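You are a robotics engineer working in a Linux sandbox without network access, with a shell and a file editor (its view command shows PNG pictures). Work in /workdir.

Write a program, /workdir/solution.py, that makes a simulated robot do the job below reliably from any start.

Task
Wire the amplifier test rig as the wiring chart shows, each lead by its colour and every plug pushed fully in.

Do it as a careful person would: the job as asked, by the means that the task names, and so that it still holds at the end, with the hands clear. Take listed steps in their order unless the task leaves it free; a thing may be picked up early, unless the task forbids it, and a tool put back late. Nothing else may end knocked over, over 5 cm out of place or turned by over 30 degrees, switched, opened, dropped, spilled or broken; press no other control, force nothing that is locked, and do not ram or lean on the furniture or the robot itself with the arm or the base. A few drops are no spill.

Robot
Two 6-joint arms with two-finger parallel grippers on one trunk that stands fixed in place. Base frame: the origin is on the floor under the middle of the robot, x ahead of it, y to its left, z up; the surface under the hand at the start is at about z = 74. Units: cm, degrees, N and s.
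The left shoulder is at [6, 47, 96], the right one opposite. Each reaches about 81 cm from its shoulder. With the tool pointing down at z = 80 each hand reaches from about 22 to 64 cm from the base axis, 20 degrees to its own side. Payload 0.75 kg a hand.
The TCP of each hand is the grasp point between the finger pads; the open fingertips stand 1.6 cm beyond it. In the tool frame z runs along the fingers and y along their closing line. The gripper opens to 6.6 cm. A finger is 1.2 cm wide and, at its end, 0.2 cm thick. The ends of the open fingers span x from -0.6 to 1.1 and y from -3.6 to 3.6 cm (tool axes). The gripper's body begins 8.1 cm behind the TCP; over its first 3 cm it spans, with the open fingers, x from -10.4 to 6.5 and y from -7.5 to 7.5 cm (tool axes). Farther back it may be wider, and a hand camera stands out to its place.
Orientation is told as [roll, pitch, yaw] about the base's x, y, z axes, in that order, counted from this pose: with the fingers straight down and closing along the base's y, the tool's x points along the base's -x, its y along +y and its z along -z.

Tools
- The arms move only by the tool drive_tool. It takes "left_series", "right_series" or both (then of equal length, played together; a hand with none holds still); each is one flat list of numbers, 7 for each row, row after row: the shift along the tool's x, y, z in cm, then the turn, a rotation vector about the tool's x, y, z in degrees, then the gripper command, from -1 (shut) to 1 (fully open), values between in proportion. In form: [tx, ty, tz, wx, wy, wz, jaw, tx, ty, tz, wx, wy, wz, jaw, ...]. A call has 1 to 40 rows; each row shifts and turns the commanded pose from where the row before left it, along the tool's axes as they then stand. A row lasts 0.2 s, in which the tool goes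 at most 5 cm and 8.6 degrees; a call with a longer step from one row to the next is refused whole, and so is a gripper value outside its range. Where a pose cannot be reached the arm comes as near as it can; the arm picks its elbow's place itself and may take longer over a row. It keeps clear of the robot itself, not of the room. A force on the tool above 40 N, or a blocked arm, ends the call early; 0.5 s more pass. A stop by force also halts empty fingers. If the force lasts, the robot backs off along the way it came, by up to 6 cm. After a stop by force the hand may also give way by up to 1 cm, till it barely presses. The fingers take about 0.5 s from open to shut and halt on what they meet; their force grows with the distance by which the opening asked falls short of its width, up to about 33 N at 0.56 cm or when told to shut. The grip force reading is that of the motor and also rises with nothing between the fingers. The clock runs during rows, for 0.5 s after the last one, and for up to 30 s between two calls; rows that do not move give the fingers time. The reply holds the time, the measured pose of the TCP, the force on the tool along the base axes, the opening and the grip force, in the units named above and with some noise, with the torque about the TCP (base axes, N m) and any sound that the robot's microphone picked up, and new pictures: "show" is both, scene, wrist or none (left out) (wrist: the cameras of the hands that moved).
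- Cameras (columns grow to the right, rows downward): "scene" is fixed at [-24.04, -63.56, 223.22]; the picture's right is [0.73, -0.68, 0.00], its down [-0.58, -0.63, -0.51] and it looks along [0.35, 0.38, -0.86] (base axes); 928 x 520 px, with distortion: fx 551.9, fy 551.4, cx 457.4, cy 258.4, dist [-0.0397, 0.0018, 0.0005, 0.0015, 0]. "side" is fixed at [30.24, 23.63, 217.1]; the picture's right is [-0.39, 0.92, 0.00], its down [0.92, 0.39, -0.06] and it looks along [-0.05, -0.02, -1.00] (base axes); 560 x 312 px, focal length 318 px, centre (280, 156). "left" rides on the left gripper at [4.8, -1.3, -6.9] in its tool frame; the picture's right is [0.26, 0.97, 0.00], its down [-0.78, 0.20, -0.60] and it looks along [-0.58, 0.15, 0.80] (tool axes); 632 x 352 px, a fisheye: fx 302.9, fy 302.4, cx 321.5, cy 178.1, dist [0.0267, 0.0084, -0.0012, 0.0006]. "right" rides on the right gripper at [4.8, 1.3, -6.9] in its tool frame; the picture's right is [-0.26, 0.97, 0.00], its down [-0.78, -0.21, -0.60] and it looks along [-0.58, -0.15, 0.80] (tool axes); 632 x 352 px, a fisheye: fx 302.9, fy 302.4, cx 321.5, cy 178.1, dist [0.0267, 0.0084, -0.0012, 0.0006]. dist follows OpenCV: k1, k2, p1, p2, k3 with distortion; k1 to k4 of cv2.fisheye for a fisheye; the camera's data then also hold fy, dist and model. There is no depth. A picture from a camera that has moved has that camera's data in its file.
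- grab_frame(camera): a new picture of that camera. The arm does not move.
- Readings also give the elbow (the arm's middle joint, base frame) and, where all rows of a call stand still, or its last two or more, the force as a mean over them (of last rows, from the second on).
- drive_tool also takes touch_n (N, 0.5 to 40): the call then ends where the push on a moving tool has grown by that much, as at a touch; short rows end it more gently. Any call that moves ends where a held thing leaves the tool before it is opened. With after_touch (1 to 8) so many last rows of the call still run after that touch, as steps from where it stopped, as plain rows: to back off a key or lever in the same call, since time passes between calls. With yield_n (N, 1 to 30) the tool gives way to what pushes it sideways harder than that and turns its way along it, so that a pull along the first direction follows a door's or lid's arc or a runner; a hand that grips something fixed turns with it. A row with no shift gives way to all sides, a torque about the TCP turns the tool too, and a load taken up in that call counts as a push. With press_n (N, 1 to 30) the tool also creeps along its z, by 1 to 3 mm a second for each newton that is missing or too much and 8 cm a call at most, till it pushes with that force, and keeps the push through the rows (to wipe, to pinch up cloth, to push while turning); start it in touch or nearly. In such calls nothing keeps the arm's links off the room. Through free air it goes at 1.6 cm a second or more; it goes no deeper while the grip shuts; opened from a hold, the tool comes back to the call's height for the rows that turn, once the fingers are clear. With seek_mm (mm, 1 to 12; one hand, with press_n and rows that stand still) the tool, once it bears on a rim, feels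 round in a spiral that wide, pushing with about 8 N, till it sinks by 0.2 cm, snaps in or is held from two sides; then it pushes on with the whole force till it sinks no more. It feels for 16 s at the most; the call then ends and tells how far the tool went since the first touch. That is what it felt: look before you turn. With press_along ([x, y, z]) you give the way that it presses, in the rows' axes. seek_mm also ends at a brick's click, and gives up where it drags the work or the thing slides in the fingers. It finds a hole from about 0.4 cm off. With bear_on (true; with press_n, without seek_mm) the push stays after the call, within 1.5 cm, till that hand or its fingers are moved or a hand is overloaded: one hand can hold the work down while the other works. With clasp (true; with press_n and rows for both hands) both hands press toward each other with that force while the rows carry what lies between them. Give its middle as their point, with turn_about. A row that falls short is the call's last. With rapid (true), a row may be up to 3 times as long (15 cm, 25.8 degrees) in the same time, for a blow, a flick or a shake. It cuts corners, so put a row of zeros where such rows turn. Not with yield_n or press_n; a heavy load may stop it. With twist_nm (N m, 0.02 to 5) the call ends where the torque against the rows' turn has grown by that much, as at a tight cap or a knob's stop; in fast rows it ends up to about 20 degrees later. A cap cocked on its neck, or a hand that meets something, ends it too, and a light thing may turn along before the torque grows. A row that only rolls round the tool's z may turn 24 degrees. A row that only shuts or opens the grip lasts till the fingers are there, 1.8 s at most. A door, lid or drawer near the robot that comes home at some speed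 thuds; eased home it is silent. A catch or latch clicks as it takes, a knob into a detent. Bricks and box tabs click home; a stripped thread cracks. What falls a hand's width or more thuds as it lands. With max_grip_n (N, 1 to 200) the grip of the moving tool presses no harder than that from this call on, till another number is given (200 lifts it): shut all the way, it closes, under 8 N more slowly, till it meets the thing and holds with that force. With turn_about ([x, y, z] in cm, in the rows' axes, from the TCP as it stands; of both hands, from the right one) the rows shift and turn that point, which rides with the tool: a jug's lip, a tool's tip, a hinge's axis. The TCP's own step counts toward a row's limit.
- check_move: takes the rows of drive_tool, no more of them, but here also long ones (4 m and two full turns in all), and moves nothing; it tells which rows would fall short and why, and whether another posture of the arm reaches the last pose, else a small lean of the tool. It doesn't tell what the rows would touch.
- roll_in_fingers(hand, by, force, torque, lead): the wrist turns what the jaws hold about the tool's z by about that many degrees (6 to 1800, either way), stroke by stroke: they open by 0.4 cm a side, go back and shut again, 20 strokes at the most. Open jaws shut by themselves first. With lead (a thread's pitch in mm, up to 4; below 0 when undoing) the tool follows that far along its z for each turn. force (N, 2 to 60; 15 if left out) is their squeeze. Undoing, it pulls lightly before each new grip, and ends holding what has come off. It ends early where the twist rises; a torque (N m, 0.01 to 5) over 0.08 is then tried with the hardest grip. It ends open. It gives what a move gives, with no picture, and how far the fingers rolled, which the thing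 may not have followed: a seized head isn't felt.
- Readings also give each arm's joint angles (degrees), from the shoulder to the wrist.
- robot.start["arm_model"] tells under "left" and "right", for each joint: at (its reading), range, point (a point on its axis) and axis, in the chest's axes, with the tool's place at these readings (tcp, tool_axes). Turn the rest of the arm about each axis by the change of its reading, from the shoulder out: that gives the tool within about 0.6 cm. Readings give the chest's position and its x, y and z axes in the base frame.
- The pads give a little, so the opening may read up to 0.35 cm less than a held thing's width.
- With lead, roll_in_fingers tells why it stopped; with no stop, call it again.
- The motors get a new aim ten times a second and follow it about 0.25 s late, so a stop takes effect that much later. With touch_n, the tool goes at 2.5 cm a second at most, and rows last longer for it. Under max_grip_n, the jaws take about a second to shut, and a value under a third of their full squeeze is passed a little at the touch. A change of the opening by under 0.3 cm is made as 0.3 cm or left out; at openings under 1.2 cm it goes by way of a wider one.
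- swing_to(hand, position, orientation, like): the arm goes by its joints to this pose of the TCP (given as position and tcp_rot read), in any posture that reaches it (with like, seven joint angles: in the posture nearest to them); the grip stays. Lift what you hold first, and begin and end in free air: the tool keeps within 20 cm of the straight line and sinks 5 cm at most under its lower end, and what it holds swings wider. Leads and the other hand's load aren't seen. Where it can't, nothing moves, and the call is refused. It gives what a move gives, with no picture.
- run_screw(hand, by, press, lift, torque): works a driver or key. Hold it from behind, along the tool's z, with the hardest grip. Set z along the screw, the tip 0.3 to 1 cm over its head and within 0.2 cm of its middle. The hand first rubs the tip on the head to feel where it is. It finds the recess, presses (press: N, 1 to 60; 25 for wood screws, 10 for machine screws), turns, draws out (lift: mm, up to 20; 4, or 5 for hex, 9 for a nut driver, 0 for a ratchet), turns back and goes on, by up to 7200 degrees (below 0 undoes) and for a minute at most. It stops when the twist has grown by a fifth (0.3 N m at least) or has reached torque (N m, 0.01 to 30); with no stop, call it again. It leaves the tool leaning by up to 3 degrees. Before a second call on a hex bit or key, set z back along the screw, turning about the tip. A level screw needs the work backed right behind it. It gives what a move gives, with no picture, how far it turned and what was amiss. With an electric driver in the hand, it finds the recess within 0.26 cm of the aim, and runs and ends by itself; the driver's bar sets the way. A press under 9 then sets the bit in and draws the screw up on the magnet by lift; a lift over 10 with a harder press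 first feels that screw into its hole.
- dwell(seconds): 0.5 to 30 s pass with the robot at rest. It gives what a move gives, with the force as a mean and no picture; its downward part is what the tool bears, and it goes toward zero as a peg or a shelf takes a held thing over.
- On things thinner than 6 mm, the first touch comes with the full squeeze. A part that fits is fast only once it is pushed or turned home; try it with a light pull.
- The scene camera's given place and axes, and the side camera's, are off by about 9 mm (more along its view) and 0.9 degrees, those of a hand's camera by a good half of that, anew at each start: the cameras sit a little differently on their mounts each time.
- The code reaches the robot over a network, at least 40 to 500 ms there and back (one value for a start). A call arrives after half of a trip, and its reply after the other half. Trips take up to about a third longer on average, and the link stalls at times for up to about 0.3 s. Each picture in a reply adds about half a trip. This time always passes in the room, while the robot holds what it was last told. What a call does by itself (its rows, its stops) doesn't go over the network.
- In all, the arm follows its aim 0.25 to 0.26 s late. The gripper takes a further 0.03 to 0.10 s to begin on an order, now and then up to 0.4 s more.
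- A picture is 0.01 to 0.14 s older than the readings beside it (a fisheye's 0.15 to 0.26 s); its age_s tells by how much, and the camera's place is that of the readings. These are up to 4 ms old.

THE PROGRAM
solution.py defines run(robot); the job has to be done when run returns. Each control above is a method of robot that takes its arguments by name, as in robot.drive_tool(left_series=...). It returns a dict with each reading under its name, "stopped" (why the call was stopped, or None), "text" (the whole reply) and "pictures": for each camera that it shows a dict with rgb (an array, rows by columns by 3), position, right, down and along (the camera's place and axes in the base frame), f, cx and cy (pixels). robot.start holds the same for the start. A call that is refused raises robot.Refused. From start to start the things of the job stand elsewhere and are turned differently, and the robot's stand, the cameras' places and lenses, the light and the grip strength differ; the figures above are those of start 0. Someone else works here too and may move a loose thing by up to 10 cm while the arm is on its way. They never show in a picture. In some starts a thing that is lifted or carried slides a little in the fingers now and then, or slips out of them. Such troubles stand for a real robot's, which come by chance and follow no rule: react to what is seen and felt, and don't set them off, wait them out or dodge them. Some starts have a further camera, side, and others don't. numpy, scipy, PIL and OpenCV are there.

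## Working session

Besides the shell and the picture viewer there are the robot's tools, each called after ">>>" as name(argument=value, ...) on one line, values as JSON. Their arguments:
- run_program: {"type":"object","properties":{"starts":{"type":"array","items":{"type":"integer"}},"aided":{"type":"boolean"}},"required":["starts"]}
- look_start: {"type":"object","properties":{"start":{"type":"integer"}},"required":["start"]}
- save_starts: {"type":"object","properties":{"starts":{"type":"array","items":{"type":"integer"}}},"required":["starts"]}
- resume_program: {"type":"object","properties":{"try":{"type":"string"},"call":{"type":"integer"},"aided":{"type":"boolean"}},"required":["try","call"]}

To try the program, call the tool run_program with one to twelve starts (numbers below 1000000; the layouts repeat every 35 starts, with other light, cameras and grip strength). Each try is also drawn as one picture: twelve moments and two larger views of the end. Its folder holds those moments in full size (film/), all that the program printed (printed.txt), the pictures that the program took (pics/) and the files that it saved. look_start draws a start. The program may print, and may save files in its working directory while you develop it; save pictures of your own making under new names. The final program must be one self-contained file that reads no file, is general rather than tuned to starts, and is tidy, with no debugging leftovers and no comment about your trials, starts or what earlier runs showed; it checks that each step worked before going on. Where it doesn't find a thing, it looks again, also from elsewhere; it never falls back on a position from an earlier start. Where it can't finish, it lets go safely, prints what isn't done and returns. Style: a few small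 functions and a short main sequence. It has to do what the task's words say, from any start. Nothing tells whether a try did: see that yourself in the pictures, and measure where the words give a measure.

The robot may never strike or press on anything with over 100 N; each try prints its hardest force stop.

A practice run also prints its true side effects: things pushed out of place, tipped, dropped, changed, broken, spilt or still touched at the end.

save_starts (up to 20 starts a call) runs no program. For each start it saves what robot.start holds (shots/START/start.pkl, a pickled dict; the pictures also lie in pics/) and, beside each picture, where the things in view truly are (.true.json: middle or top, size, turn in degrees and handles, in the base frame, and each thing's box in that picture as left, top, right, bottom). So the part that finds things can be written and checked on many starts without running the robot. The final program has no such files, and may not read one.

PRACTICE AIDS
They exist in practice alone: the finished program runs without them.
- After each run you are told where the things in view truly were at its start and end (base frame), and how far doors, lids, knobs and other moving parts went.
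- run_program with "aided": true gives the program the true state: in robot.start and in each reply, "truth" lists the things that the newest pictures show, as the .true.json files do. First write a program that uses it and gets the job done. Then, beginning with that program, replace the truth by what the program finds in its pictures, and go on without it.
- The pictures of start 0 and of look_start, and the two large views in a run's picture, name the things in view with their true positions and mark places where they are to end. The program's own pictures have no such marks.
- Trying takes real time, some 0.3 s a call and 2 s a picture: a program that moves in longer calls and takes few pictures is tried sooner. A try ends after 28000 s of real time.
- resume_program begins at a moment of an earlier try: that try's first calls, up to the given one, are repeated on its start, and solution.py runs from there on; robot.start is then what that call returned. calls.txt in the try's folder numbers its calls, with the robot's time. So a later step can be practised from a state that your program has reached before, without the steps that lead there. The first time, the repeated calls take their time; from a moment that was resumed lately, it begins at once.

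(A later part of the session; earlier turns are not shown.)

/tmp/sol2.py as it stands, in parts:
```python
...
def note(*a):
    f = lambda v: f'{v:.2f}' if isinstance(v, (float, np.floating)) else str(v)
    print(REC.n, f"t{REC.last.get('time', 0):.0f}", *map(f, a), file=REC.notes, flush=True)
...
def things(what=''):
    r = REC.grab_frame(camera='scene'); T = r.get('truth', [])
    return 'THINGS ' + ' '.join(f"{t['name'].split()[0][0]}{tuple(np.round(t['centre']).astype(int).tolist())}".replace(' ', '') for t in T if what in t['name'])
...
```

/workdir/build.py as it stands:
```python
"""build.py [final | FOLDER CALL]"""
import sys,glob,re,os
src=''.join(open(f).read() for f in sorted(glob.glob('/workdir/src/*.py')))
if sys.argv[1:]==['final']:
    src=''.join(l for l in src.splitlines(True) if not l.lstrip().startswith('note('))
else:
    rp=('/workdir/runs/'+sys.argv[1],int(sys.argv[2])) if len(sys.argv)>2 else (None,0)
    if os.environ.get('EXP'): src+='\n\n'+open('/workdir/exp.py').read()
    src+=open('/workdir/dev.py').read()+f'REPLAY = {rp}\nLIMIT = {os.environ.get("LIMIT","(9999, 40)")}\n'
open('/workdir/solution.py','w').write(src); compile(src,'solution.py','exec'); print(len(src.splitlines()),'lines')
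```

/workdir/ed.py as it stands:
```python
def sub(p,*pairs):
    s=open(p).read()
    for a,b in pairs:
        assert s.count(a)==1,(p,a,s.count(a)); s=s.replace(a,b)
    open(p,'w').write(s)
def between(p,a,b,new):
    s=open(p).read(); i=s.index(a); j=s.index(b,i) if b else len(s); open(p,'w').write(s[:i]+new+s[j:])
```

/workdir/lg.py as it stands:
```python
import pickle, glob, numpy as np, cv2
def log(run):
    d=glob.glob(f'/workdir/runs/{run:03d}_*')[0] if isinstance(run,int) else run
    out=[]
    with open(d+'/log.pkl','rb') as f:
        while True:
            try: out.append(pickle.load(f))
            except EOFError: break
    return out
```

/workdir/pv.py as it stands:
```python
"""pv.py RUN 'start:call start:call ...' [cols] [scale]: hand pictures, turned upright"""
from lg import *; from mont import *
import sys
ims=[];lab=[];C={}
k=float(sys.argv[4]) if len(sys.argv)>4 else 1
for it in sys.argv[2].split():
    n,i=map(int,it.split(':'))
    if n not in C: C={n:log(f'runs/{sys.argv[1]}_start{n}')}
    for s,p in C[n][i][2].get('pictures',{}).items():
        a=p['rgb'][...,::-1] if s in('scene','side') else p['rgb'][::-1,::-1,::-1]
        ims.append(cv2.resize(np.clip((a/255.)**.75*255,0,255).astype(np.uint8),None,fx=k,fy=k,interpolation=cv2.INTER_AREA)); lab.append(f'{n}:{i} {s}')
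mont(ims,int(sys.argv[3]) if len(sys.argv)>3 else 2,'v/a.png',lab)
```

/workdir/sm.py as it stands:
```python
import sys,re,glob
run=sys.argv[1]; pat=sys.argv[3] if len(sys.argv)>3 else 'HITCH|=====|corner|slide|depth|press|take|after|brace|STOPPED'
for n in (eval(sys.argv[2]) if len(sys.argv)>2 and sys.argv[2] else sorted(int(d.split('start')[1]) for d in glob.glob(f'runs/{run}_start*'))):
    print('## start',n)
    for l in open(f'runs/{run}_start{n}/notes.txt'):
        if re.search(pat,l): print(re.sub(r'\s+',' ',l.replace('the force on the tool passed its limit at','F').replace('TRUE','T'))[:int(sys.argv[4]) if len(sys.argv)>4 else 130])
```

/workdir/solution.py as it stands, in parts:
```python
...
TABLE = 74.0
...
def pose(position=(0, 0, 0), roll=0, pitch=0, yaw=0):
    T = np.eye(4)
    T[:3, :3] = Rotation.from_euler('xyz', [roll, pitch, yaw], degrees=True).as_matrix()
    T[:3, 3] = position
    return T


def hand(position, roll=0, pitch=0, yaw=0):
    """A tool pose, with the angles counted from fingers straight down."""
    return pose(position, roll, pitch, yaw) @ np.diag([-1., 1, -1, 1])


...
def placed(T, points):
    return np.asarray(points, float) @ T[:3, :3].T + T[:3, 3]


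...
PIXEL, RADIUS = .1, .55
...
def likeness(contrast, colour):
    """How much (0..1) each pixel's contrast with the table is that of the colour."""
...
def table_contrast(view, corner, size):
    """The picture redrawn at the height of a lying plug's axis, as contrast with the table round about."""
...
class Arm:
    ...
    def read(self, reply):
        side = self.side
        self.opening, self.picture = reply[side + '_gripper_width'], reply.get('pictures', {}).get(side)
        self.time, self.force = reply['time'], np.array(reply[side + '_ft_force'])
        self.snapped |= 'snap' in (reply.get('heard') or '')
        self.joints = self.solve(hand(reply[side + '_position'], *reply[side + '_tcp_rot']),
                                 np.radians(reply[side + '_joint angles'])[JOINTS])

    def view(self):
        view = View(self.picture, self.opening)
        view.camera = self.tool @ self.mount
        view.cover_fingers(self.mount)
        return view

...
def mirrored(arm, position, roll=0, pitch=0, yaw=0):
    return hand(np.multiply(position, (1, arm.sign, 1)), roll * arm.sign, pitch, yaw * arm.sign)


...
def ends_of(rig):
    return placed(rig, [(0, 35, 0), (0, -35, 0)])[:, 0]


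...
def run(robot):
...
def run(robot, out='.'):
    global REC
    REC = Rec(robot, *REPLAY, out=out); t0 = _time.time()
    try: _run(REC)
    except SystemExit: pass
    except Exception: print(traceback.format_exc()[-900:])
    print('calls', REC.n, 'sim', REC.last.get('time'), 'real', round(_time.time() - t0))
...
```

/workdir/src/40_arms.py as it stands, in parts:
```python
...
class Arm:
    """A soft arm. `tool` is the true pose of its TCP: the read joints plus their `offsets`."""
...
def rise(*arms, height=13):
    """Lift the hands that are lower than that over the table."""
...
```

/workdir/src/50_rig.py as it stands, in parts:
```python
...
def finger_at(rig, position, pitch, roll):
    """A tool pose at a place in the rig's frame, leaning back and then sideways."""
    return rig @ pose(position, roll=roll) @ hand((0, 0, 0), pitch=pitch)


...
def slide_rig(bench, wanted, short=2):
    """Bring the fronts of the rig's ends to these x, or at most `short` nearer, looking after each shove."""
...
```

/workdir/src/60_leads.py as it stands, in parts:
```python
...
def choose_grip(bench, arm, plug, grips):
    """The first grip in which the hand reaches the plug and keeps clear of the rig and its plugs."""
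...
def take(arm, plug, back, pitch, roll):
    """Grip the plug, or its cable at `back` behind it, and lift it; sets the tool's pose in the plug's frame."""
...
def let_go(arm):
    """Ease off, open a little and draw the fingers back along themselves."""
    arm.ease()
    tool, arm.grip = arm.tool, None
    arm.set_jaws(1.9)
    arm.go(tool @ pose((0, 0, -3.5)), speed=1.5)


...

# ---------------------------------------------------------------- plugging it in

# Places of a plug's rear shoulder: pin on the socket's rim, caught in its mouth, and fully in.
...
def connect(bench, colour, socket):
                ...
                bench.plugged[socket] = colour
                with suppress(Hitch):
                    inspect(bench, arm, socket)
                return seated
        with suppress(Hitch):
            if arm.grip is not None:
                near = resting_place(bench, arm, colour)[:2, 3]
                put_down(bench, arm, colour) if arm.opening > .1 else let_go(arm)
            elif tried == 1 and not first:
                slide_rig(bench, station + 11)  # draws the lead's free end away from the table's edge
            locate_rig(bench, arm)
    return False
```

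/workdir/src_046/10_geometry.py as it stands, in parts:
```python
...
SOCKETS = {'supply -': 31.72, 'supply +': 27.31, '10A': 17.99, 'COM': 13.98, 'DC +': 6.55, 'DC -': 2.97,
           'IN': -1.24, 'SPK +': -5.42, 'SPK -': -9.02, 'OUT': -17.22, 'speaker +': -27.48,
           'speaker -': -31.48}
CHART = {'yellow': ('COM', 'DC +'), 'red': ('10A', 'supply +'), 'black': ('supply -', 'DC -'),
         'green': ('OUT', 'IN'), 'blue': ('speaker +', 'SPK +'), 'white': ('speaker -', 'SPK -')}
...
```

```bash
cd /workdir && for a in "83 285 293" "86 428 435" "102 446 453" "82 288 295" "101 422 429"; do set -- $a; python sm.py 048 "[$1]" "move|take|STOPPED|close" 190 | awk -v a=$2 -v b=$3 '$1>=a && $1<=b'; echo; done
```

```text
285 t505 move r [ 26.3 -43.1 80.4 -0.4 -15.2 -53. ] err [-0.19 -0.17 -0.16 -0.37 0.24 0. ] w 4.22 F [1. 2. 7.] lag [ 0.3 -0.4 -0. -0.1 0.2 0.3] v 4 
285 t505 close green (0, -15, 0) [ 26.57 -43.17 74.55] -52.47 moved [-0.05 -0.09 0. 0. 0. 0.65] 
286 t507 move r [ 27. -44.2 77.8 -0.8 -14.9 -52.1] err [-0.24 -0.15 -0.16 -0.4 0.69 0.16] w 2.41 F [0. 2. 6.] lag [ 0.2 -0.3 -0.2 0.7 0.6 -0.8] v 2 
287 t508 move r [ 27. -44. 76.8 -0.6 -15. -51.9] err [-0.23 0.08 -0.26 -0.34 0.48 0.45] w 2.41 F [ 1. -1. 5.] lag [ 0.3 0. -0.2 -0.2 0.3 0.5] v 0.50 
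288 t509 move r [ 27.3 -44. 76.2 -0.2 -15.1 -52.5] err [ 0.02 0.03 -0.25 -0.22 0.12 -0.13] w 2.41 F [-8. -1. 6.] lag [ 0.6 0.2 0.4 -0.7 0.2 1.3] v 0.50 
289 t511 move r [ 27.4 -44. 75.8 0.3 -15.1 -52.8] err [ 0.18 0.06 0.06 0.09 -0.32 -0.28] w 1.80 F [-8. 3. 21.] lag [ 0.6 -0.1 0.1 -0.7 0.3 1.6] v 0.50 P 
290 t512 STOPPED stopped in row 1 (right hand): F 48 N (the readings are from after the stop); the commanded pose is now the me 
290 t512 HITCH the arm was stopped @ connect>fetch>take>set_jaws>drive 
291 t513 take 1.05 table 74.07 held-plug [-0.11 -0.08 0.07 0. 0. -0.37] 
292 t515 move r [ 27. -44.2 78.6 -0.6 -15.3 -52.7] err [-0.23 0.06 -0.21 -0.14 0.6 0.02] w 1.02 F [ 1. -2. -12.] lag [ 0.3 1.2 0.4 -0.3 -0.2 1.2] v 1.50 
293 t516 move r [ 26.8 -44.2 84.5 -1. -14.8 -52.9] err [-0.16 0.02 -0.16 0.13 0.59 -0.31] w 1.02 F [ 1. -0. -12.] lag [ 0.2 1.1 0.6 0.1 -0.2 0.1] v 3 

428 t808 move r [ 28.3 -53.6 77.7 -0.6 -14.5 -69.1] err [-0.26 -0.07 -0.21 0.24 0.67 0.15] w 2.42 F [3. 1. 5.] lag [-0.2 -0.2 -0.2 1.1 0.2 -1.5] v 2 
429 t810 move r [ 28.3 -53.6 76.9 -0.5 -14.6 -69.1] err [-0.24 -0.05 -0.19 0.21 0.57 0.16] w 2.42 F [ 1. -0. 6.] lag [-0.6 -0.3 -0.1 1. 0.1 -1.3] v 0.50 
430 t811 move r [ 28.7 -53.4 76.5 0.2 -15.1 -69.5] err [ 0.16 0.19 0.01 -0.05 -0.24 -0.06] w 2.42 F [-5. -0. 6.] lag [-0. -0.2 0.5 0.7 0.2 -0.3] v 0.50 
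431 t812 move r [ 28.6 -53.4 75.7 -0. -15.3 -69. ] err [ 0.08 0.11 -0.01 -0.28 -0.1 0.38] w 1.72 F [-10. 7. 25.] lag [ 0.5 -0.3 0.4 -0.5 0.4 0.9] v 0.50 P 
432 t813 STOPPED stopped in row 1 (right hand): F 42 N (the readings are from after the stop); the commanded pose is now the me 
432 t813 HITCH the arm was stopped @ connect>fetch>take>set_jaws>drive 
433 t815 take 1.01 table 74.05 held-plug [0.08 0.03 0.05 0. 0. 0.5 ] 
434 t816 move r [ 28.4 -53.5 78.6 -0.3 -15.3 -69.1] err [-0.19 0.03 -0.2 -0.01 0.44 -0.3 ] w 1.01 F [ -3. -1. -10.] lag [ 0.1 1.2 0.5 -0.7 -0.2 0.9] v 1.50 
435 t818 move r [ 28.4 -53.5 84.5 -0.4 -14.9 -69.3] err [-0.04 -0.03 -0.09 0.42 0.24 -0.28] w 1.01 F [ -1. 0. -11.] lag [-0.4 1. 0.5 0.2 -0.3 -0.4] v 3 

446 t876 move r [ 30.9 -50.6 77.6 -0.6 -15. -69.5] err [-0.36 -0.05 -0.37 -0.22 0.56 0.07] w 2.40 F [-8. 1. 7.] lag [ 0.3 0.1 1. -0.6 -0. 0.8] v 2 
447 t877 move r [ 31. -50.7 76.6 -0.5 -15.1 -69.8] err [-0.25 -0.1 -0.41 -0.32 0.45 -0.24] w 2.40 F [-8. 0. 7.] lag [ 0.3 0.3 0.8 -1.1 0. 1.6] v 0.50 
448 t878 move r [ 31.1 -50.7 76.1 -0.6 -15.1 -69.6] err [-0.14 -0.14 -0.32 -0.25 0.49 -0.05] w 2.40 F [-8. 1. 8.] lag [ 0.2 0.2 0.7 -0.4 -0. 0.5] v 0.50 
449 t880 move r [ 31.3 -50.7 75.9 0.2 -15.3 -70.1] err [ 0.11 -0.09 0.12 -0.21 -0.32 -0.35] w 1.80 F [-8. 5. 19.] lag [ 0.1 -0.2 0.6 -0.9 0.2 1.3] v 0.50 P 
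450 t881 STOPPED stopped in row 1 (right hand): F 41 N (the readings are from after the stop); the commanded pose is now the me 
450 t881 HITCH the arm was stopped @ connect>fetch>take>set_jaws>drive 
451 t883 take 1.02 table 74.10 held-plug [-0.06 -0.02 0.1 0. 0. -0.43] 
452 t884 move r [ 31.2 -50.6 78.8 -0.6 -15. -70. ] err [-0.05 0.16 -0.12 0.19 0.61 0.05] w 1.02 F [ -2. -1. -11.] lag [ 0.3 1.2 0.4 -0. 0.1 0.6] v 1.50 
453 t886 move r [ 31. -50.6 84.6 -0.7 -14.9 -70.3] err [-0.13 0.03 -0.11 0.13 0.21 -0.39] w 1.02 F [ 0. -2. -11.] lag [ 0.2 1. 0.7 -0.3 -0.3 0.5] v 3 

288 t469 move r [ 29.3 -60.6 77.6 0.6 -20.2 72.2] err [-0.17 0.13 -0.33 0.38 0.5 -0.07] w 2.40 F [ 0. -2. 6.] lag [-0.3 0.1 -0.2 -0.5 0.2 0.4] v 2 
289 t470 move r [ 29.5 -60.6 76.9 0.7 -20.3 72.2] err [-0.04 0.1 -0.15 0.48 0.58 -0.05] w 2.40 F [-6. 5. 6.] lag [-0.1 -0.1 0.3 -0.8 0.7 0.9] v 0.50 
290 t471 move r [ 29.6 -60.9 76.5 -0.6 -19.7 72.6] err [ 0.06 -0.21 -0. -0.43 -0.5 -0.15] w 2.40 F [ 3. -2. 5.] lag [ 0. -0.2 -0.2 -0.4 0.2 0.3] v 0.50 
291 t472 move r [ 29.3 -60.8 75.9 0.2 -20. 72.3] err [-0.17 -0.03 0.11 0.07 0.14 -0.09] w 1.70 F [-2. 1. 15.] lag [-0.2 -0.7 -0.1 -0.7 0.5 0.5] v 0.50 P 
292 t473 STOPPED stopped in row 1 (right hand): F 40 N (the readings are from after the stop); the commanded pose is now the me 
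292 t473 HITCH the arm was stopped @ connect>fetch>take>set_jaws>drive 
293 t475 take 1.02 table 74.10 held-plug [-0.1 0.03 0.1 0. 0. -0.16] 
294 t476 move r [ 29.3 -60.8 78.8 0.3 -20. 72.2] err [-0.13 -0.02 -0.11 -0.06 0.34 0.01] w 1.02 F [ 2. -2. -10.] lag [-0. 1.1 0.3 0.1 -0.4 0. ] v 1.50 
295 t477 move r [ 29.2 -61. 84.7 1. -19.7 72.2] err [-0.05 -0.15 -0.06 -0.02 0.66 0.18] w 1.02 F [ 1. 1. -10.] lag [ 0. 1.3 0.1 -0.2 0.1 0.2] v 3 

422 t859 move r [ 26.4 -62.1 77.5 -0.5 -7.6 -83.4] err [-0.29 0.03 -0.37 0.35 0.51 0.01] w 2.39 F [-6. 5. 6.] lag [-0.1 0.1 0.8 0.4 -0. -0.5] v 2 
423 t860 move r [ 26.6 -62.1 76.7 -0.5 -7.6 -83.2] err [-0.13 0.04 -0.31 0.3 0.54 0.19] w 2.39 F [-6. 2. 6.] lag [-0.3 0.1 0.5 0.5 0.3 -0.5] v 0.50 
424 t862 move r [ 26.4 -62. 76.1 -0.5 -7.7 -83.2] err [-0.27 0.19 -0.34 0.25 0.56 0.18] w 2.39 F [ 4. -2. 5.] lag [-0.2 0. -0. -0.1 -0. -0.1] v 0.50 
425 t864 move r [ 26.4 -61.9 75.7 -0.7 -7.6 -83.3] err [-0.33 0.24 -0.02 0.29 0.78 0.05] w 1.67 F [-5. 3. 16.] lag [-0. -0.3 0.2 0.2 0.6 -0.2] v 0.50 P 
426 t865 STOPPED stopped in row 1 (right hand): F 40 N (the readings are from after the stop); the commanded pose is now the me 
426 t865 HITCH the arm was stopped @ connect>fetch>take>set_jaws>drive 
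427 t867 take 1.03 table 74.01 held-plug [-0.26 -0.03 0.01 0. 0. 0.05] 
428 t869 move r [ 26.5 -61.9 78.7 -0.3 -7.5 -83.3] err [ 0.07 0.08 -0.03 0.23 -0.37 0.09] w 1.03 F [ -0. 1. -11.] lag [-0.1 0.8 0.6 0.3 -0.7 -0.5] v 1.50 
429 t870 move r [ 26.6 -61.7 84.7 -0.1 -7.4 -83.3] err [ 0.06 0.1 -0. 0.16 -0.24 0.06] w 1.03 F [ -0. 1. -11.] lag [-0. 0.8 0.7 -0.1 -0.5 0. ] v 3 
```

```bash
cd /workdir && python sm.py 048 "[99,76]" "after" 100; tail -5 runs/048_start76/notes.txt | cut -c1-150; python - <<'EOF'
from lg import *
for n in (99,76):
    L=log(f'runs/048_start{n}')
    print(n,[i for i,l in enumerate(L) if l[2].get('pictures')][-6:])
EOF
```

```text
## start 99
60 t123 after COM [39.57 2.14 74. ] 0.24 
89 t171 after DC + [39.5 2.11 74. ] 0.17 
120 t228 after 10A [39.6 2.16 74. ] -0.00 
154 t282 after supply + [39.89 2.04 74. ] -0.07 
260 t450 after supply - [42.01 1.89 74. ] -7.12 
304 t530 after DC - [38.11 2.28 74. ] -2.45 
347 t600 after OUT [37.84 2. 74. ] -2.50 
381 t656 after IN [37.29 2.06 74. ] -1.61 
421 t725 after speaker + [36.5 2.15 74. ] -0.77 
598 t1077 after speaker - [38.31 2.63 74. ] 4.18 
645 t1157 after SPK - [40.04 2.78 74. ] 1.85 
## start 76
56 t118 after 10A [38.18 2.56 74. ] 0.10 
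97 t184 after supply + [38.35 2.42 74. ] 0.21 
137 t254 STOPPED stopped in row 6 (right hand): F 40 N (the readings are from after the stop); the c
140 t259 after COM [38.09 2.55 74. ] -0.07 
173 t315 after DC + [38.06 2.51 74. ] -0.09 
288 t506 after supply - [39.8 2.58 74. ] -8.49 
351 t614 after DC - [38.71 1.98 74. ] -0.40 
394 t688 after OUT [38.51 1.84 74. ] -0.84 
429 t747 after IN [38.32 1.87 74. ] -0.58 
470 t818 after speaker + [37.98 1.92 74. ] 0.66 
508 t882 after SPK + [37.54 2.04 74. ] 1.17 
544 t947 after speaker - [37.21 1.98 74. ] 1.75 
578 t1006 after SPK - [37.03 2.08 74. ] 1.80 
594 t1036 move l [43.1 26.1 91.4  0.2  1.  -0.3] err [-0.16  0.   -0.64  0.22  0.97 -0.68] w 6.59 F [-11.   6.  -1.] lag [-0.3  0.4  0.7 -0.2 -0.2 -0.
594 t1036 rigfit (2.5, 2.5, 0) 234.21 0.33 [ 0.28  0.36 -0.14 -0.02 -0.05  0.35]
594 t1036 slide miss [-0.11  0.62] 2.45
595 t1039 move l [34.1 45.1 93.5  0.1  6.  -0.1] err [ 0.14  0.12 -0.53  0.15  1.03 -0.07] w 6.59 F [13. -2. -2.] lag [ 0.   2.3 -0.6 -0.3 -0.3  0.1] 
595 t1039 move r [ 34.2 -44.8  93.8   0.2   5.9  -0. ] err [ 0.19  0.23 -0.2   0.21  0.88 -0.03] w 0.00 F [-0.  1. -7.] lag [ 0.5  2.1 -0.1 -0.2  0.2 
99 [618, 621, 631, 639, 645, 662]
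76 [552, 554, 564, 572, 578, 594]
```

```bash
cd /workdir && python pv.py 048 "99:120 99:662 76:429 76:578" 2
```

```text
(no output)
```

View /workdir/v/a.png

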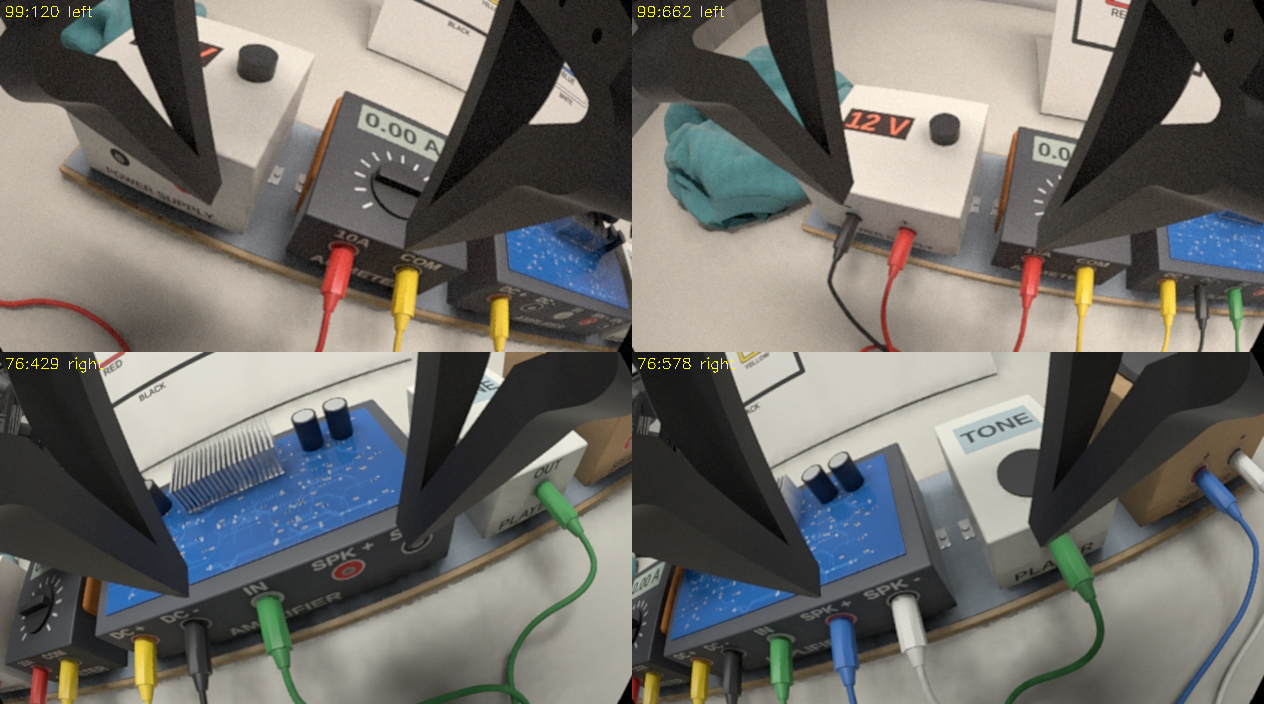

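```bash
cd /workdir && cp -r src src_048 && cat > /tmp/e.py <<'EOF'
from ed import *
sub('src/60_leads.py',
('''# ---------------------------------------------------------------- plugging it in
''','''def draw_back(bench, arm, socket):
    """Sweep a lead outward from its plugged end with one finger, which draws its free end in from the table's edge."""
    def along(x, y, z):
        return finger_at(bench.rig, (x, SOCKETS[socket] + (y - .5) * arm.sign, z), -15, 15 * arm.sign)

    if all((SOCKETS[other] - SOCKETS[socket]) * arm.sign <= 0 for other in bench.plugged):
        rise(arm)
        arm.jaws = 3.2
        for z in (13, 7, 3.2, 2.6):
            arm.go(along(-7, 0, z), speed=3 if z > 4 else .6)
        for x, y in ((-7, 0), (-7.5, 11), (-7.5, 22), (-3, 30)):
            arm.go(along(x, y, 2.2), push=(0, 0, -3), speed=1)
        arm.go(along(-3, 32, 7), speed=1)


# ---------------------------------------------------------------- plugging it in
'''),
('''            elif tried == 1 and not first:
                slide_rig(bench, station + 11)  # draws the lead's free end away from the table's edge
''','''            elif tried % 2 and not first:
                draw_back(bench, arm, CHART[colour][0])
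'''))
EOF
PYTHONPATH=. python /tmp/e.py && cat > exp.py <<'EOF'
_fetch = fetch
_go = Arm.go
STATE = {'n': 0}
def fetch(bench, arm, colour, socket, near):
    try:
        return _fetch(bench, arm, colour, socket, near)
    except Hitch:
        if STATE['n']: raise SystemExit
        STATE['n'] = 1
        def go(self, goal, push=None, **o):
            _go(self, goal, push, **dict(o, look=True))
        Arm.go = go
        with suppress(Hitch):
            draw_back(bench, arm, CHART[colour][0])
        Arm.go = _go
        note('drawn', things('plug'))
        r = _fetch(bench, arm, colour, socket, near)
        note('fetched', r)
        return r
_inspect = inspect
def inspect(bench, arm, socket):
    _inspect(bench, arm, socket)
    if STATE['n']: raise SystemExit
EOF
sed -n '447,452p' runs/048_start99/calls.txt | cut -c1-120; EXP=1 LIMIT="(1450, 60)" python build.py 048_start99 449
```

```text
447 777.0 s drive_tool
448 781.0 s drive_tool
449 783.0 s drive_tool
450 785.4 s drive_tool
451 787.1 s drive_tool
452 789.7 s drive_tool
1334 lines
```

```bash
cd /workdir && mkdir -p /tmp/rp && time python -c "
exec(open('solution.py').read()); run(None,'/tmp/rp')" && grep -c DIFFERS /tmp/rp/notes.txt; tail -3 /tmp/rp/notes.txt | cut -c1-150
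```

```text
calls 450 sim 783.0 real 24
0
448 t781 move r [ 25.8 -11.9  95.4  -0.3  15.2  -0.2] err [-0.23 -0.1  -0.6  -0.32  0.19 -0.1 ] w 6.59 F [ -8. -11.  -4.] lag [-0.1 -0.3  1.6 -0.5 -0.
449 t783 move r [ 36.8 -12.3  95.5  -0.9  15.3   0.1] err [-0.16 -0.45 -0.53 -0.84  0.31  0.29] w 6.59 F [-13. -12.  -4.] lag [ 0.2 -0.5  1.9  0.  -0.
449 t783 HITCH no loose blue plug was found @ connect>fetch>fetch
real	0m24.696s
user	0m24.363s
sys	0m0.962s
```

>>> resume_program(try="048_start99", call=449, aided=true)

```text
start 99: the program ran to its end; ended at 929 s after 57 calls; force stops 1, the hardest at 40 N; side effects: wash tee was pushed out of place; rig is still touched; picture: runs/049_start99/film.png
truly, at the start (base frame, cm): patch lead middle [30.9, 65.7, 74.3]; banana plug middle [31.4, 54.4, 74.6], turned -171.0 degrees; banana plug middle [35.1, 55.1, 74.6], turned -171.0 degrees; patch lead middle [24.9, 72.6, 74.3]; banana plug middle [25.6, 61.6, 74.6], turned -170.0 degrees; banana plug middle [28.4, 61.7, 74.6], turned -173.0 degrees; patch lead middle [35.8, 74.5, 74.3]; banana plug middle [32.3, 63.2, 74.6], turned 171.0 degrees; banana plug middle [37.6, 63.3, 74.6], turned 179.0 degrees; patch lead middle [26.5, -70.1, 74.2]; jack plug middle [25.8, -58.9, 74.6], turned -6.0 degrees; jack plug middle [29.5, -59.3, 74.6], turned -6.0 degrees; patch lead middle [38.1, -67.2, 74.2]; banana plug middle [33.8, -57.4, 74.6], turned 29.0 degrees; banana plug middle [37.1, -55.6, 74.6], turned 29.0 degrees; patch lead middle [43.8, -74.0, 74.2]
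truly, at the end (base frame, cm): patch lead middle [30.7, 17.8, 76.8]; banana plug middle [38.7, 21.4, 78.3], turned -91.0 degrees; banana plug middle [38.7, 12.1, 78.3], turned 111.0 degrees; patch lead middle [28.6, 4.5, 75.9]; banana plug middle [38.6, 8.1, 78.3], turned -91.0 degrees; banana plug middle [38.5, 0.7, 78.3], turned -91.0 degrees; patch lead middle [31.2, 11.6, 77.1]; banana plug middle [38.8, 25.8, 78.3], turned -91.0 degrees; banana plug middle [38.3, -2.9, 78.3], turned -91.0 degrees; patch lead middle [29.5, -14.9, 76.1]; jack plug middle [37.9, -23.0, 78.3], turned -92.0 degrees; jack plug middle [38.2, -7.1, 78.3], turned -91.0 degrees; patch lead middle [24.7, -38.9, 70.4]; banana plug middle [37.7, -33.4, 78.3], turned -91.0 degrees; patch lead middle [43.8, -74.0, 74.2]; banana plug middle [40.9, -63.5, 74.6], turned 12.0 degrees
calls 506 sim 928.6 real 593
```

```bash
cd /workdir && python sm.py 049 "[99]" "" 190 | awk '$1>=449' | grep -v "bear\|rigfit" | head -80
```

```text
449 t783 move r [ 36.8 -12.3 95.5 -0.9 15.3 0.1] err [-0.16 -0.45 -0.53 -0.84 0.31 0.29] w 6.59 F [-13. -12. -4.] lag [ 0.2 -0.5 1.9 0. -0.6 -0.1] v 4 
449 t783 HITCH no loose blue plug was found @ connect>fetch>fetch 
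450 t814 move r [ 32.1 -24.8 86.6 -16. -14. 4.2] err [-0.18 -0.33 -0.43 -0.52 0.45 0.25] w 3.19 F [ 8. 9. -3.] lag [-0.4 1.5 0.4 0.4 -0.1 -0.5] v 3 
451 t816 move r [ 31.9 -24.8 80.6 -15.9 -14.4 4.1] err [-0.34 -0.29 -0.37 -0.41 0.01 0.21] w 3.19 F [2. 2. 5.] lag [ 0. -0.3 0.6 -0.1 -0.2 0.5] v 3 
452 t818 move r [ 32.1 -24.9 76.8 -16.3 -14.2 4.3] err [-0.17 -0.4 -0.4 -0.75 0.18 0.28] w 3.19 F [-7. -7. 5.] lag [ 0.3 -0. 1.1 -0.2 0.1 0.1] v 0.60 
453 t820 move r [ 32.3 -24.4 76.6 -15.2 -14.6 3.6] err [ 0.01 0.1 -0.02 0.26 -0.15 -0.16] w 3.19 F [-6. -8. 5.] lag [-0.2 0. 1.1 -0.2 -0.1 0.1] v 0.60 
454 t821 move r [ 32.2 -24.4 76.2 -15.4 -14.6 3.5] err [-0.07 0.05 -0.04 0.09 -0.15 -0.29] w 3.13 F [-5. -6. 8.] lag [-0. -0.2 1. -0.4 -0.1 0.7] v 1 P 
455 t824 move r [ 32.1 -34.2 76.1 -14.3 -15.4 4.9] err [ 0.38 1.27 -0.07 1.25 -0.79 1.4 ] w 3.29 F [ 3. 16. 3.] lag [ 1. 0.3 0. -0.9 -1. 0.9] v 1 P 
456 t828 move r [ 33. -43.8 76.3 -13.5 -16. 9. ] err [ 1.32 2.72 0.08 2.08 -1.32 5.67] w 3.67 F [10. 37. -5.] lag [ 3.2 0.2 -0.7 -1.9 -2.3 0. ] v 1 P 
457 t829 STOPPED stopped in row 2 (right hand): F 40 N (the readings are from after the stop); the commanded pose is now the me 
457 t829 adrift right 0 [-2.4 -0.3 0.1] 
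457 t829 adrift left 14.00 [-4.5 2.3 2.1] 
457 t829 HITCH the arm was stopped @ draw_back>go>go>move>drive 
458 t829 TEXT taken 
458 t829 drawn THINGS b(33,23,78) b(34,14,78) b(34,10,78) b(35,2,78) b(32,27,78) b(35,-1,78) j(36,-21,78) j(35,-5,78) b(37,-32,78) b(41,-64,75) 
459 t831 move r [ 32.6 -42.9 86.3 -12.7 -14.7 10.6] err [-0.4 0.63 -0.71 0.16 1.17 0.76] w 3.54 F [ 6. 16. -30.] lag [ 1.3 2.2 0.9 -0. -0.7 0.6] v 2.50 
460 t832 reset right [ 1.35 2.08 0.74 0.46 -0.51 0.24] 
461 t834 TEXT heard: thud 
461 t834 move r [ 28.3 -45.1 96.2 0.6 14.6 0.2] err [-0.09 0.14 0.25 0.58 -0.44 0.06] w 6.59 F [-10. 1. -4.] lag [ 0.2 0.1 0.7 0. -0.2 -0. ] v 4 
462 t836 move r [ 25.9 -45.9 95.8 -0.5 15.5 -0.1] err [-0.07 -0.08 -0.25 -0.49 0.46 0.05] w 6.59 F [10. 2. 1.] lag [ 0.4 1.3 -0.1 0.1 -0.2 0.6] v 4 
463 t838 move r [ 36.8 -45.9 95.5 -0.1 15.8 0.4] err [-0.19 -0.05 -0.5 -0.15 0.84 0.46] w 6.59 F [-11. 1. -4.] lag [ 0.2 -0. 1.1 0.1 -0.5 -0. ] v 4 
464 t840 move r [ 25.9 -28.7 95.7 -0. 15.6 -0.4] err [-0.14 0.08 -0.31 -0.01 0.56 -0.42] w 6.59 F [10. 6. 2.] lag [-0.2 1.3 0. -0.1 0. -0.1] v 4 
465 t844 move r [ 25.2 -61.5 96. 0.2 15.8 0.2] err [-0.81 0.27 0.01 0.18 0.82 0.1 ] w 6.59 F [-8. 5. -2.] lag [ 0.1 -0.2 0.9 0.2 0.3 0.1] v 4 
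466 t847 move r [ 36.8 -28.7 95.5 -0.4 15.8 -0.1] err [-0.16 0.07 -0.46 -0.36 0.83 -0.01] w 6.59 F [-11. -5. -3.] lag [-0.1 0.2 0.8 -0.4 -0.2 -0.1] v 4 
467 t850 move r [ 36.4 -61.7 96.2 -0.5 14.9 0. ] err [-0.55 0.07 0.18 -0.46 -0.09 0.16] w 6.59 F [-11. 5. -3.] lag [ 0.3 -0. 1. 0.1 -0. 0.3] v 4 
468 t854 move r [ 25.9 -11.6 95.5 -0. 15.4 -0.3] err [-0.08 0.22 -0.53 -0.04 0.39 -0.3 ] w 6.59 F [ -8. -10. -4.] lag [-0.1 0.2 0.7 -0.1 -0.3 -0.1] v 4 
469 t856 move r [ 37. -12.1 95.5 -1.1 15.2 -0.2] err [ 0. -0.27 -0.55 -1.02 0.2 0.03] w 6.59 F [-13. -12. -4.] lag [ 0.3 0.1 1. -0.1 -0.3 0.4] v 4 
469 t856 cand blue [ 35.31 -37.39] 15.34 score 0.75 0.93 0.82 0.36 [0.01 0.34 0.46 0.58 0. 0.08] 
469 t856 ===== blue SPK + 15 [ 35.31 -37.39 74.55] 15.34 T d[0.43 3.44 3.75] yaw-9 tilt89 
470 t859 move r [ 36. -38.2 86.3 10.2 -7.5 13.6] err [-0.18 0.08 -0.33 -0.03 0.4 -0.3 ] w 4.21 F [11. 3. -2.] lag [ 0.5 1.5 0. -0.4 -0.1 0.7] v 4 
471 t860 move r [ 36. -38.3 80.2 10.2 -7.2 13.5] err [-0.19 -0.04 -0.45 -0.09 0.65 -0.44] w 4.21 F [3. 1. 5.] lag [ 0.3 0.2 -0.2 -0.4 -0. 0.6] v 4 
471 t860 HITCH the blue plug is not where it was seen @ connect>fetch>fetch>look_closely 
471 t860 ===== blue SPK + 60 [ 35.31 -37.39 74.55] 15.34 T d[0.43 3.44 3.75] yaw-9 tilt89 
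472 t862 move r [ 35.8 -38.5 83.7 10. -6.2 13.6] err [-0.21 -0.2 -0.34 -0.36 0.98 0.06] w 4.21 F [-3. 0. -9.] lag [ 0.1 1.8 0.5 0. 0.2 -0.1] v 2.50 
473 t862 move r [ 36. -38.3 86.3 10. -7.2 14.2] err [-0.22 -0.05 -0.42 -0.3 0.67 0.27] w 4.21 F [-2. -1. -9.] lag [-0.2 1.7 0.8 0.3 -0.4 -0.4] v 4 
474 t864 move r [ 36.1 -38.3 80.2 10.1 -7.3 13.5] err [-0.13 -0.08 -0.47 -0.16 0.53 -0.45] w 4.21 F [3. 1. 5.] lag [ 0.2 0.3 -0.2 -0.5 -0.2 0.6] v 4 
474 t864 HITCH the blue plug is not where it was seen @ connect>fetch>fetch>look_closely 
474 t864 HITCH no loose blue plug was found @ connect>fetch>fetch 
475 t866 move l [ 48. 3.8 87.8 -33.4 -11.4 7.8] err [ 0.15 -0. 0.83 -0.14 -0.77 0.15] w 0.00 F [-0. 0. -8.] lag [ 0. 1.5 0.5 -0.4 -0.2 0.4] v 2.50 
475 t866 move r [ 35.9 -38.6 86.6 9.7 -6.4 13.4] err [-0.2 -0.24 -0.41 -0.56 0.84 -0.17] w 4.21 F [ -1. 1. -10.] lag [ 0.1 1.7 0.7 -0.1 -0.2 0.2] v 2.50 
476 t867 reset left [ 0.02 1.5 0.42 0.14 -0.17 -0.38] 
477 t869 move r [ 36.2 -21.8 91.4 -0.9 0.6 0.1] err [-0.08 -0.25 -0.63 -0.86 0.6 0.29] w 6.59 F [-9. -8. -2.] lag [-0.3 0.3 0.9 0.2 -0.3 -0.5] v 4 
477 t869 HITCH the rig is not in sight @ connect>locate_rig>sight_rig 
477 t869 slide miss [-8.16 -0.65] -6.22 
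478 t874 move l [33.8 45.1 93.6 0.4 6. -0.4] err [-0.21 0.11 -0.38 0.4 0.97 -0.42] w 0.00 F [12. -2. -1.] lag [ 0.3 1.5 -0.1 0.1 -0.1 0.1] v 4 
478 t874 move r [ 33.8 -44.8 93.7 0.4 5.5 -0.2] err [-0.23 0.18 -0.31 0.35 0.51 -0.26] w 6.59 F [11. 2. -0.] lag [ 0.4 1.2 0.2 -0.1 -0.5 0.5] v 4 
480 t876 move l [ 27.6 27.3 87.2 0.9 -27.8 5.4] err [-0.31 0.04 -0.44 0.78 0.29 -0.38] w 0.00 F [0. 1. 5.] lag [ 0.4 0.1 -0. 0.2 0.4 0.2] v 4 
481 t877 move l [ 27.7 27.4 83.9 0.5 -27.7 6.1] err [-0.21 0.13 -0.27 0.4 0.37 0.15] w 0.00 F [-0. -3. 5.] lag [ 0.4 -0.2 -0.1 0.7 0.4 -0.1] v 4 
482 t878 move l [ 27.8 27.5 81.2 0.6 -27.9 6.2] err [-0.13 0.25 -0.39 0.55 0.2 0.33] w 0.00 F [ 1. -2. 5.] lag [ 0.3 0.2 -0.1 0. 0.4 0.6] v 4 
483 t880 move l [ 28.8 27.5 81.5 0.4 -27.9 5.7] err [-0.03 0.12 -0.12 0.3 0.12 -0.3 ] w 0.00 F [-2. 1. -5.] lag [ 0.1 1.2 0.7 -0. 0.2 0.1] v 0.50 
484 t882 move l [ 30.3 27.1 82.1 -0.8 -28.5 6.4] err [ 0.22 -0.37 0.49 -0.68 -0.55 -0.16] w 0.00 F [-9. 2. -0.] lag [ 0.6 0.9 0.7 0.7 0.1 -0.3] v 0.30 P 
488 t890 move l [ 38.6 27.5 82.7 -1.2 -29.2 0. ] err [ 0.47 -0.27 1.12 -1.02 -1.19 -0. ] w 0.00 F [-15. 5. 3.] lag [ 0.4 0.2 0.9 1.1 0.3 -0.9] v 0.30 P 
488 t890 shoved [-15. 5. 3.] 
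489 t892 move l [ 36.2 27.9 81.4 0.3 -27.9 -1.3] err [-0.09 0.09 -0.24 0.22 0.09 -0.34] w 0.00 F [ 8. -5. -4.] lag [-0.2 1.5 -0.1 -0.5 0. 0.3] v 1.50 
490 t893 move l [ 36.5 27.9 87.3 -0. -27.4 -0.5] err [-0.12 0.1 -0.29 -0.02 0.61 0.3 ] w 0.00 F [-0. -0. -9.] lag [ 0.1 1.6 0.7 0.2 -0.4 -0.1] v 4 
491 t895 move l [36. 17.8 91.6 0.2 0.9 -0.9] err [-0.22 0.02 -0.42 0.25 0.93 -0.07] w 6.59 F [-8. 9. -2.] lag [-0.3 0.1 0.7 0. -0.1 0. ] v 4 
491 t895 slide miss [ 0.69 -0.42] -6.00 
492 t897 move r [ 28.3 -45.2 95.7 -0.3 15.5 0. ] err [-0.11 0.06 -0.32 -0.3 0.52 0.11] w 6.59 F [12. -0. -1.] lag [-0.1 1.2 0. -0.1 -0.5 0.3] v 4 
493 t899 move l [ 49.5 3.9 86.4 -33.9 -13.5 8.6] err [-0.12 0.13 -0.57 0.21 0.71 0.15] w 0.00 F [-8. 7. 3.] lag [ 0.2 0.3 0.8 -0.1 0.4 0.2] v 4 
494 t900 move l [ 50.8 -0.1 82.3 -33.3 -13.9 8.2] err [-0.27 0.14 -0.71 0.82 0.47 -0.09] w 0.00 F [-14. 12. 2.] lag [-0.1 0.4 0.8 -0.1 -0.1 0.1] v 2 
495 t902 move l [ 50.7 -1.2 80.1 -34.1 -13.4 8.6] err [-0.16 0.06 -0.44 -0.03 0.84 0.11] w 0.00 F [-12. 12. 5.] lag [-0.3 0.3 0.6 0.3 0.6 -0.3] v 1 
497 t906 brace 10.38 [ 0.1 -0.05 -0.47] [ 23. -11. 15.] [63. 22. 30.] 14.00 
498 t907 move r [ 28.2 -45.3 95.8 -0.2 15.5 -0.1] err [-0.16 -0.06 -0.21 -0.21 0.53 -0.03] w 6.59 F [ 0. 1. -7.] lag [ 0.1 1.1 0.8 -0. -0.2 0.1] v 4 
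499 t908 move r [ 25.9 -45.8 95.8 0.2 15.3 0. ] err [-0.05 -0.02 -0.24 0.19 0.3 -0.03] w 6.59 F [10. 1. 1.] lag [ 0.2 1.3 -0.2 -0. -0.2 0.1] v 4 
500 t910 move r [ 36.9 -45.8 95.6 0.3 15.8 -0.3] err [-0.09 0.03 -0.44 0.34 0.83 -0.38] w 6.59 F [-11. 1. -3.] lag [ 0.3 0.1 0.8 0. -0.3 0.3] v 4 
501 t913 move r [ 25.9 -28.7 95.7 0.1 15.5 -0.3] err [-0.14 0.14 -0.34 0.09 0.47 -0.34] w 6.59 F [9. 6. 2.] lag [-0.1 1.3 0.1 -0. -0.2 -0.1] v 4 
502 t916 move r [ 25.2 -61.6 95.9 0.1 15.9 0.2] err [-0.79 0.21 -0.07 0.08 0.91 0.13] w 6.59 F [-8. 5. -2.] lag [0.1 0. 0.9 0.1 0.2 0.1] v 4 
503 t919 move r [ 36.9 -28.8 95.5 -0.2 16. -0.3] err [-0.08 0.04 -0.54 -0.17 1.04 -0.27] w 6.59 F [-11. -5. -3.] lag [-0.3 0.4 0.7 -0.2 -0.2 -0.2] v 4 
504 t923 move r [ 36.4 -61.9 96.1 -0.4 15.1 -0.1] err [-0.62 -0.08 0.12 -0.37 0.11 0.03] w 6.59 F [-11. 5. -2.] lag [-0. 0.2 0.9 0.1 0.1 0.2] v 4 
505 t927 move r [ 25.8 -11.7 95.5 -0.2 15.1 -0.4] err [-0.2 0.08 -0.5 -0.22 0.08 -0.33] w 6.59 F [ -8. -11. -4.] lag [ 0. -0.2 1.2 -0.4 -0.5 0.2] v 4 
506 t929 move r [ 37. -12.1 95.4 -1.1 15.4 -0.4] err [ 0.05 -0.27 -0.65 -1.02 0.39 -0.17] w 6.59 F [-13. -12. -4.] lag [ 0.2 0.2 0.9 0.1 -0.2 0.4] v 4 
506 t929 HITCH no loose blue plug was found @ connect>fetch>fetch 
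```

```bash
cd /workdir && python pv.py 049 "99:452 99:454 99:455 99:456 99:464 99:461" 2
```

```text
(no output)
```

View /workdir/v/a.png

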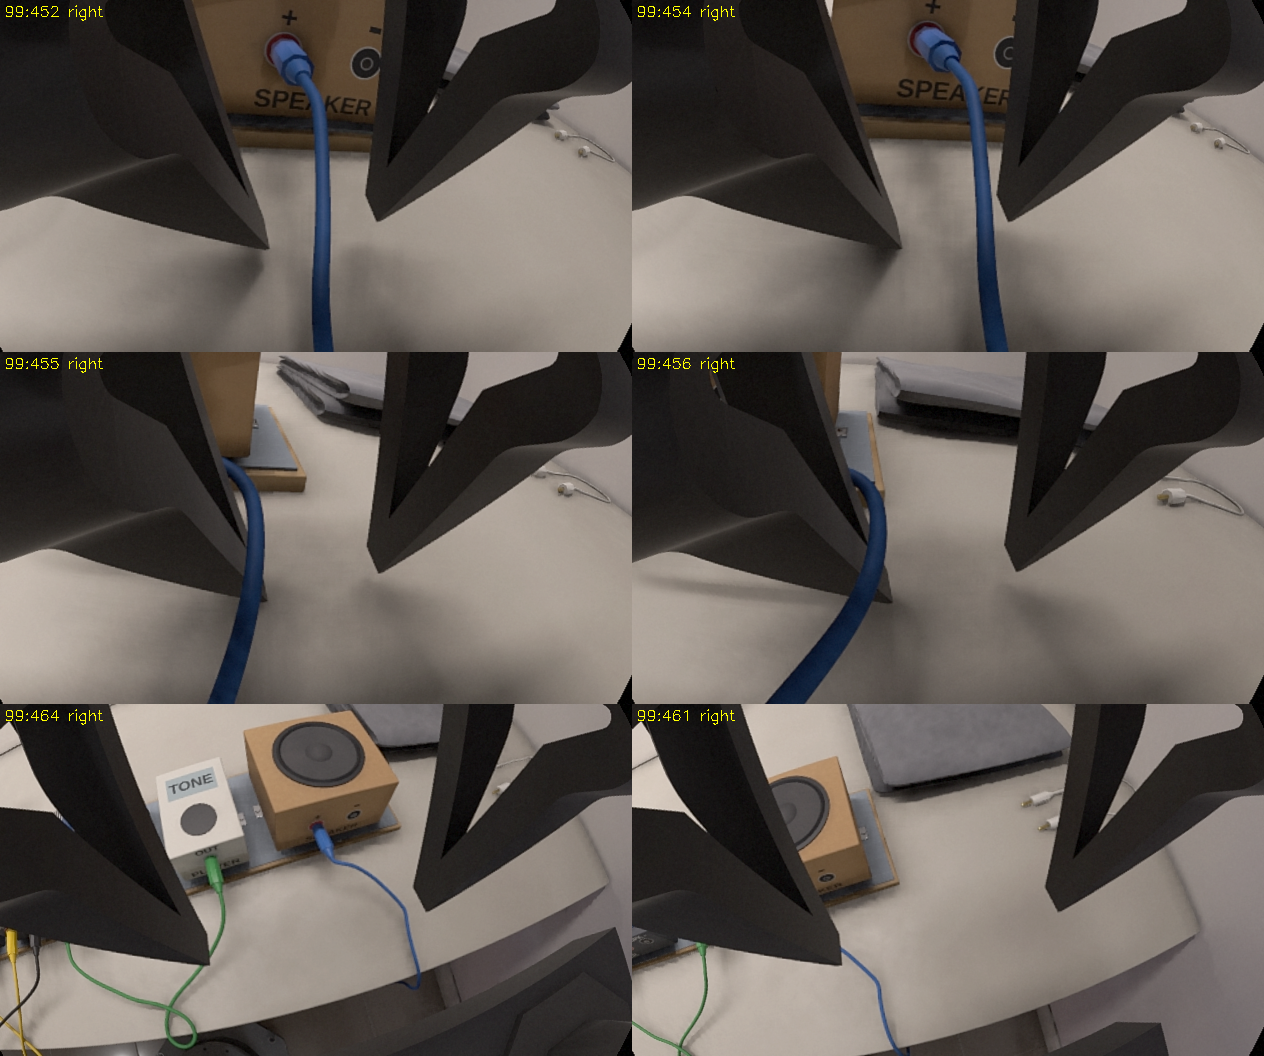

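```bash
cd /workdir && cp src_048/60_leads.py src/60_leads.py
cat > /tmp/e.py <<'EOF'
from ed import *
sub('src/60_leads.py',
('''# ---------------------------------------------------------------- plugging it in
''','''def haul_in(bench, arm, colour):
    """Push the rig back and lift a half-plugged lead by its cable, which brings its free end in from the table's edge."""
    slide_rig(bench, ends_of(bench.home))
    socket = bench.rig @ pose((0, SOCKETS[CHART[colour][0]], 0))
    (x, y, _), arm.jaws = placed(socket, (-21, 0, 0)), 6.6
    arm.go(hand((x - 2, y, 94), pitch=15), look=True)
    across = likeness(table_contrast(arm.view(), (x - 8, y - 8), (16, 16))[0], colour)[76:85].mean(0)
    note('haul', across.max(), across.argmax() * PIXEL - 8, x, y)
    if across.max() > .3:
        cable = pose((x, y - 8 + across.argmax() * PIXEL, TABLE + RADIUS))
        take(arm, cable, *choose_grip(bench, arm, cable, product([.5], (0, 15), [0])))
        with suppress(Hitch):
            for spot in ((-16, 1, 11), (-9, 6, 15), (-7, 13, 3)):
                arm.go(socket @ mirrored(arm, spot), speed=1.2)
        let_go(arm)


# ---------------------------------------------------------------- plugging it in
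'''),
('''                slide_rig(bench, station + 11)  # draws the lead's free end away from the table's edge
''','''                haul_in(bench, arm, colour)
'''))
EOF
PYTHONPATH=. python /tmp/e.py && cat > exp.py <<'EOF'
_fetch = fetch
_go = Arm.go
STATE = {'n': 0}
def fetch(bench, arm, colour, socket, near):
    try:
        return _fetch(bench, arm, colour, socket, near)
    except Hitch:
        if STATE['n']: raise SystemExit
        STATE['n'] = 1
        def go(self, goal, push=None, **o):
            _go(self, goal, push, **dict(o, look=True))
        Arm.go = go
        with suppress(Hitch):
            haul_in(bench, arm, colour)
        Arm.go = _go
        note('hauled', things('plug'))
        raise
_inspect = inspect
def inspect(bench, arm, socket):
    _inspect(bench, arm, socket)
    if STATE['n']: raise SystemExit
EOF
EXP=1 LIMIT="(1450, 60)" python build.py 048_start99 449; python - <<'EOF'
exec(open('/workdir/solution.py').read())
# offline check of the cable finder on a recorded picture
import types
_s=search
def search(bench,arm,colour,near):
    for k,p in enumerate(_s(bench,arm,colour,near)):
        if REC.n in (444,446,448):
            socket = bench.rig @ pose((0, SOCKETS[CHART[colour][0]], 0))
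            for d in (-10,-14,-17):
                x,y,_=placed(socket,(d,0,0))
                a=likeness(table_contrast(arm.view(), (x - 8, y - 8), (16, 16))[0], colour)[76:85].mean(0)
                print(REC.n,d,round(x,1),a.max().round(2),round(a.argmax()*PIXEL-8,1),np.where(a>.3)[0])
        yield p
run(None,'/tmp/rp')
EOF
```

```text
1334 lines
444 -10 29.2 1.0 0.9 [88 89 90 91]
444 -14 25.2 1.0 1.1 [90 91 92 93]
444 -17 22.2 1.0 1.0 [89 90 91 92]
446 -10 29.2 0.33 0.7 [87 88]
446 -14 25.2 0.0 -8.0 []
446 -17 22.2 0.0 -8.0 []
448 -10 29.2 1.0 0.0 [78 79 80 81 82]
448 -14 25.2 1.0 0.7 [86 87 88 89]
448 -17 22.2 1.0 1.0 [89 90 91 92]
calls 450 sim 783.0 real 32
```

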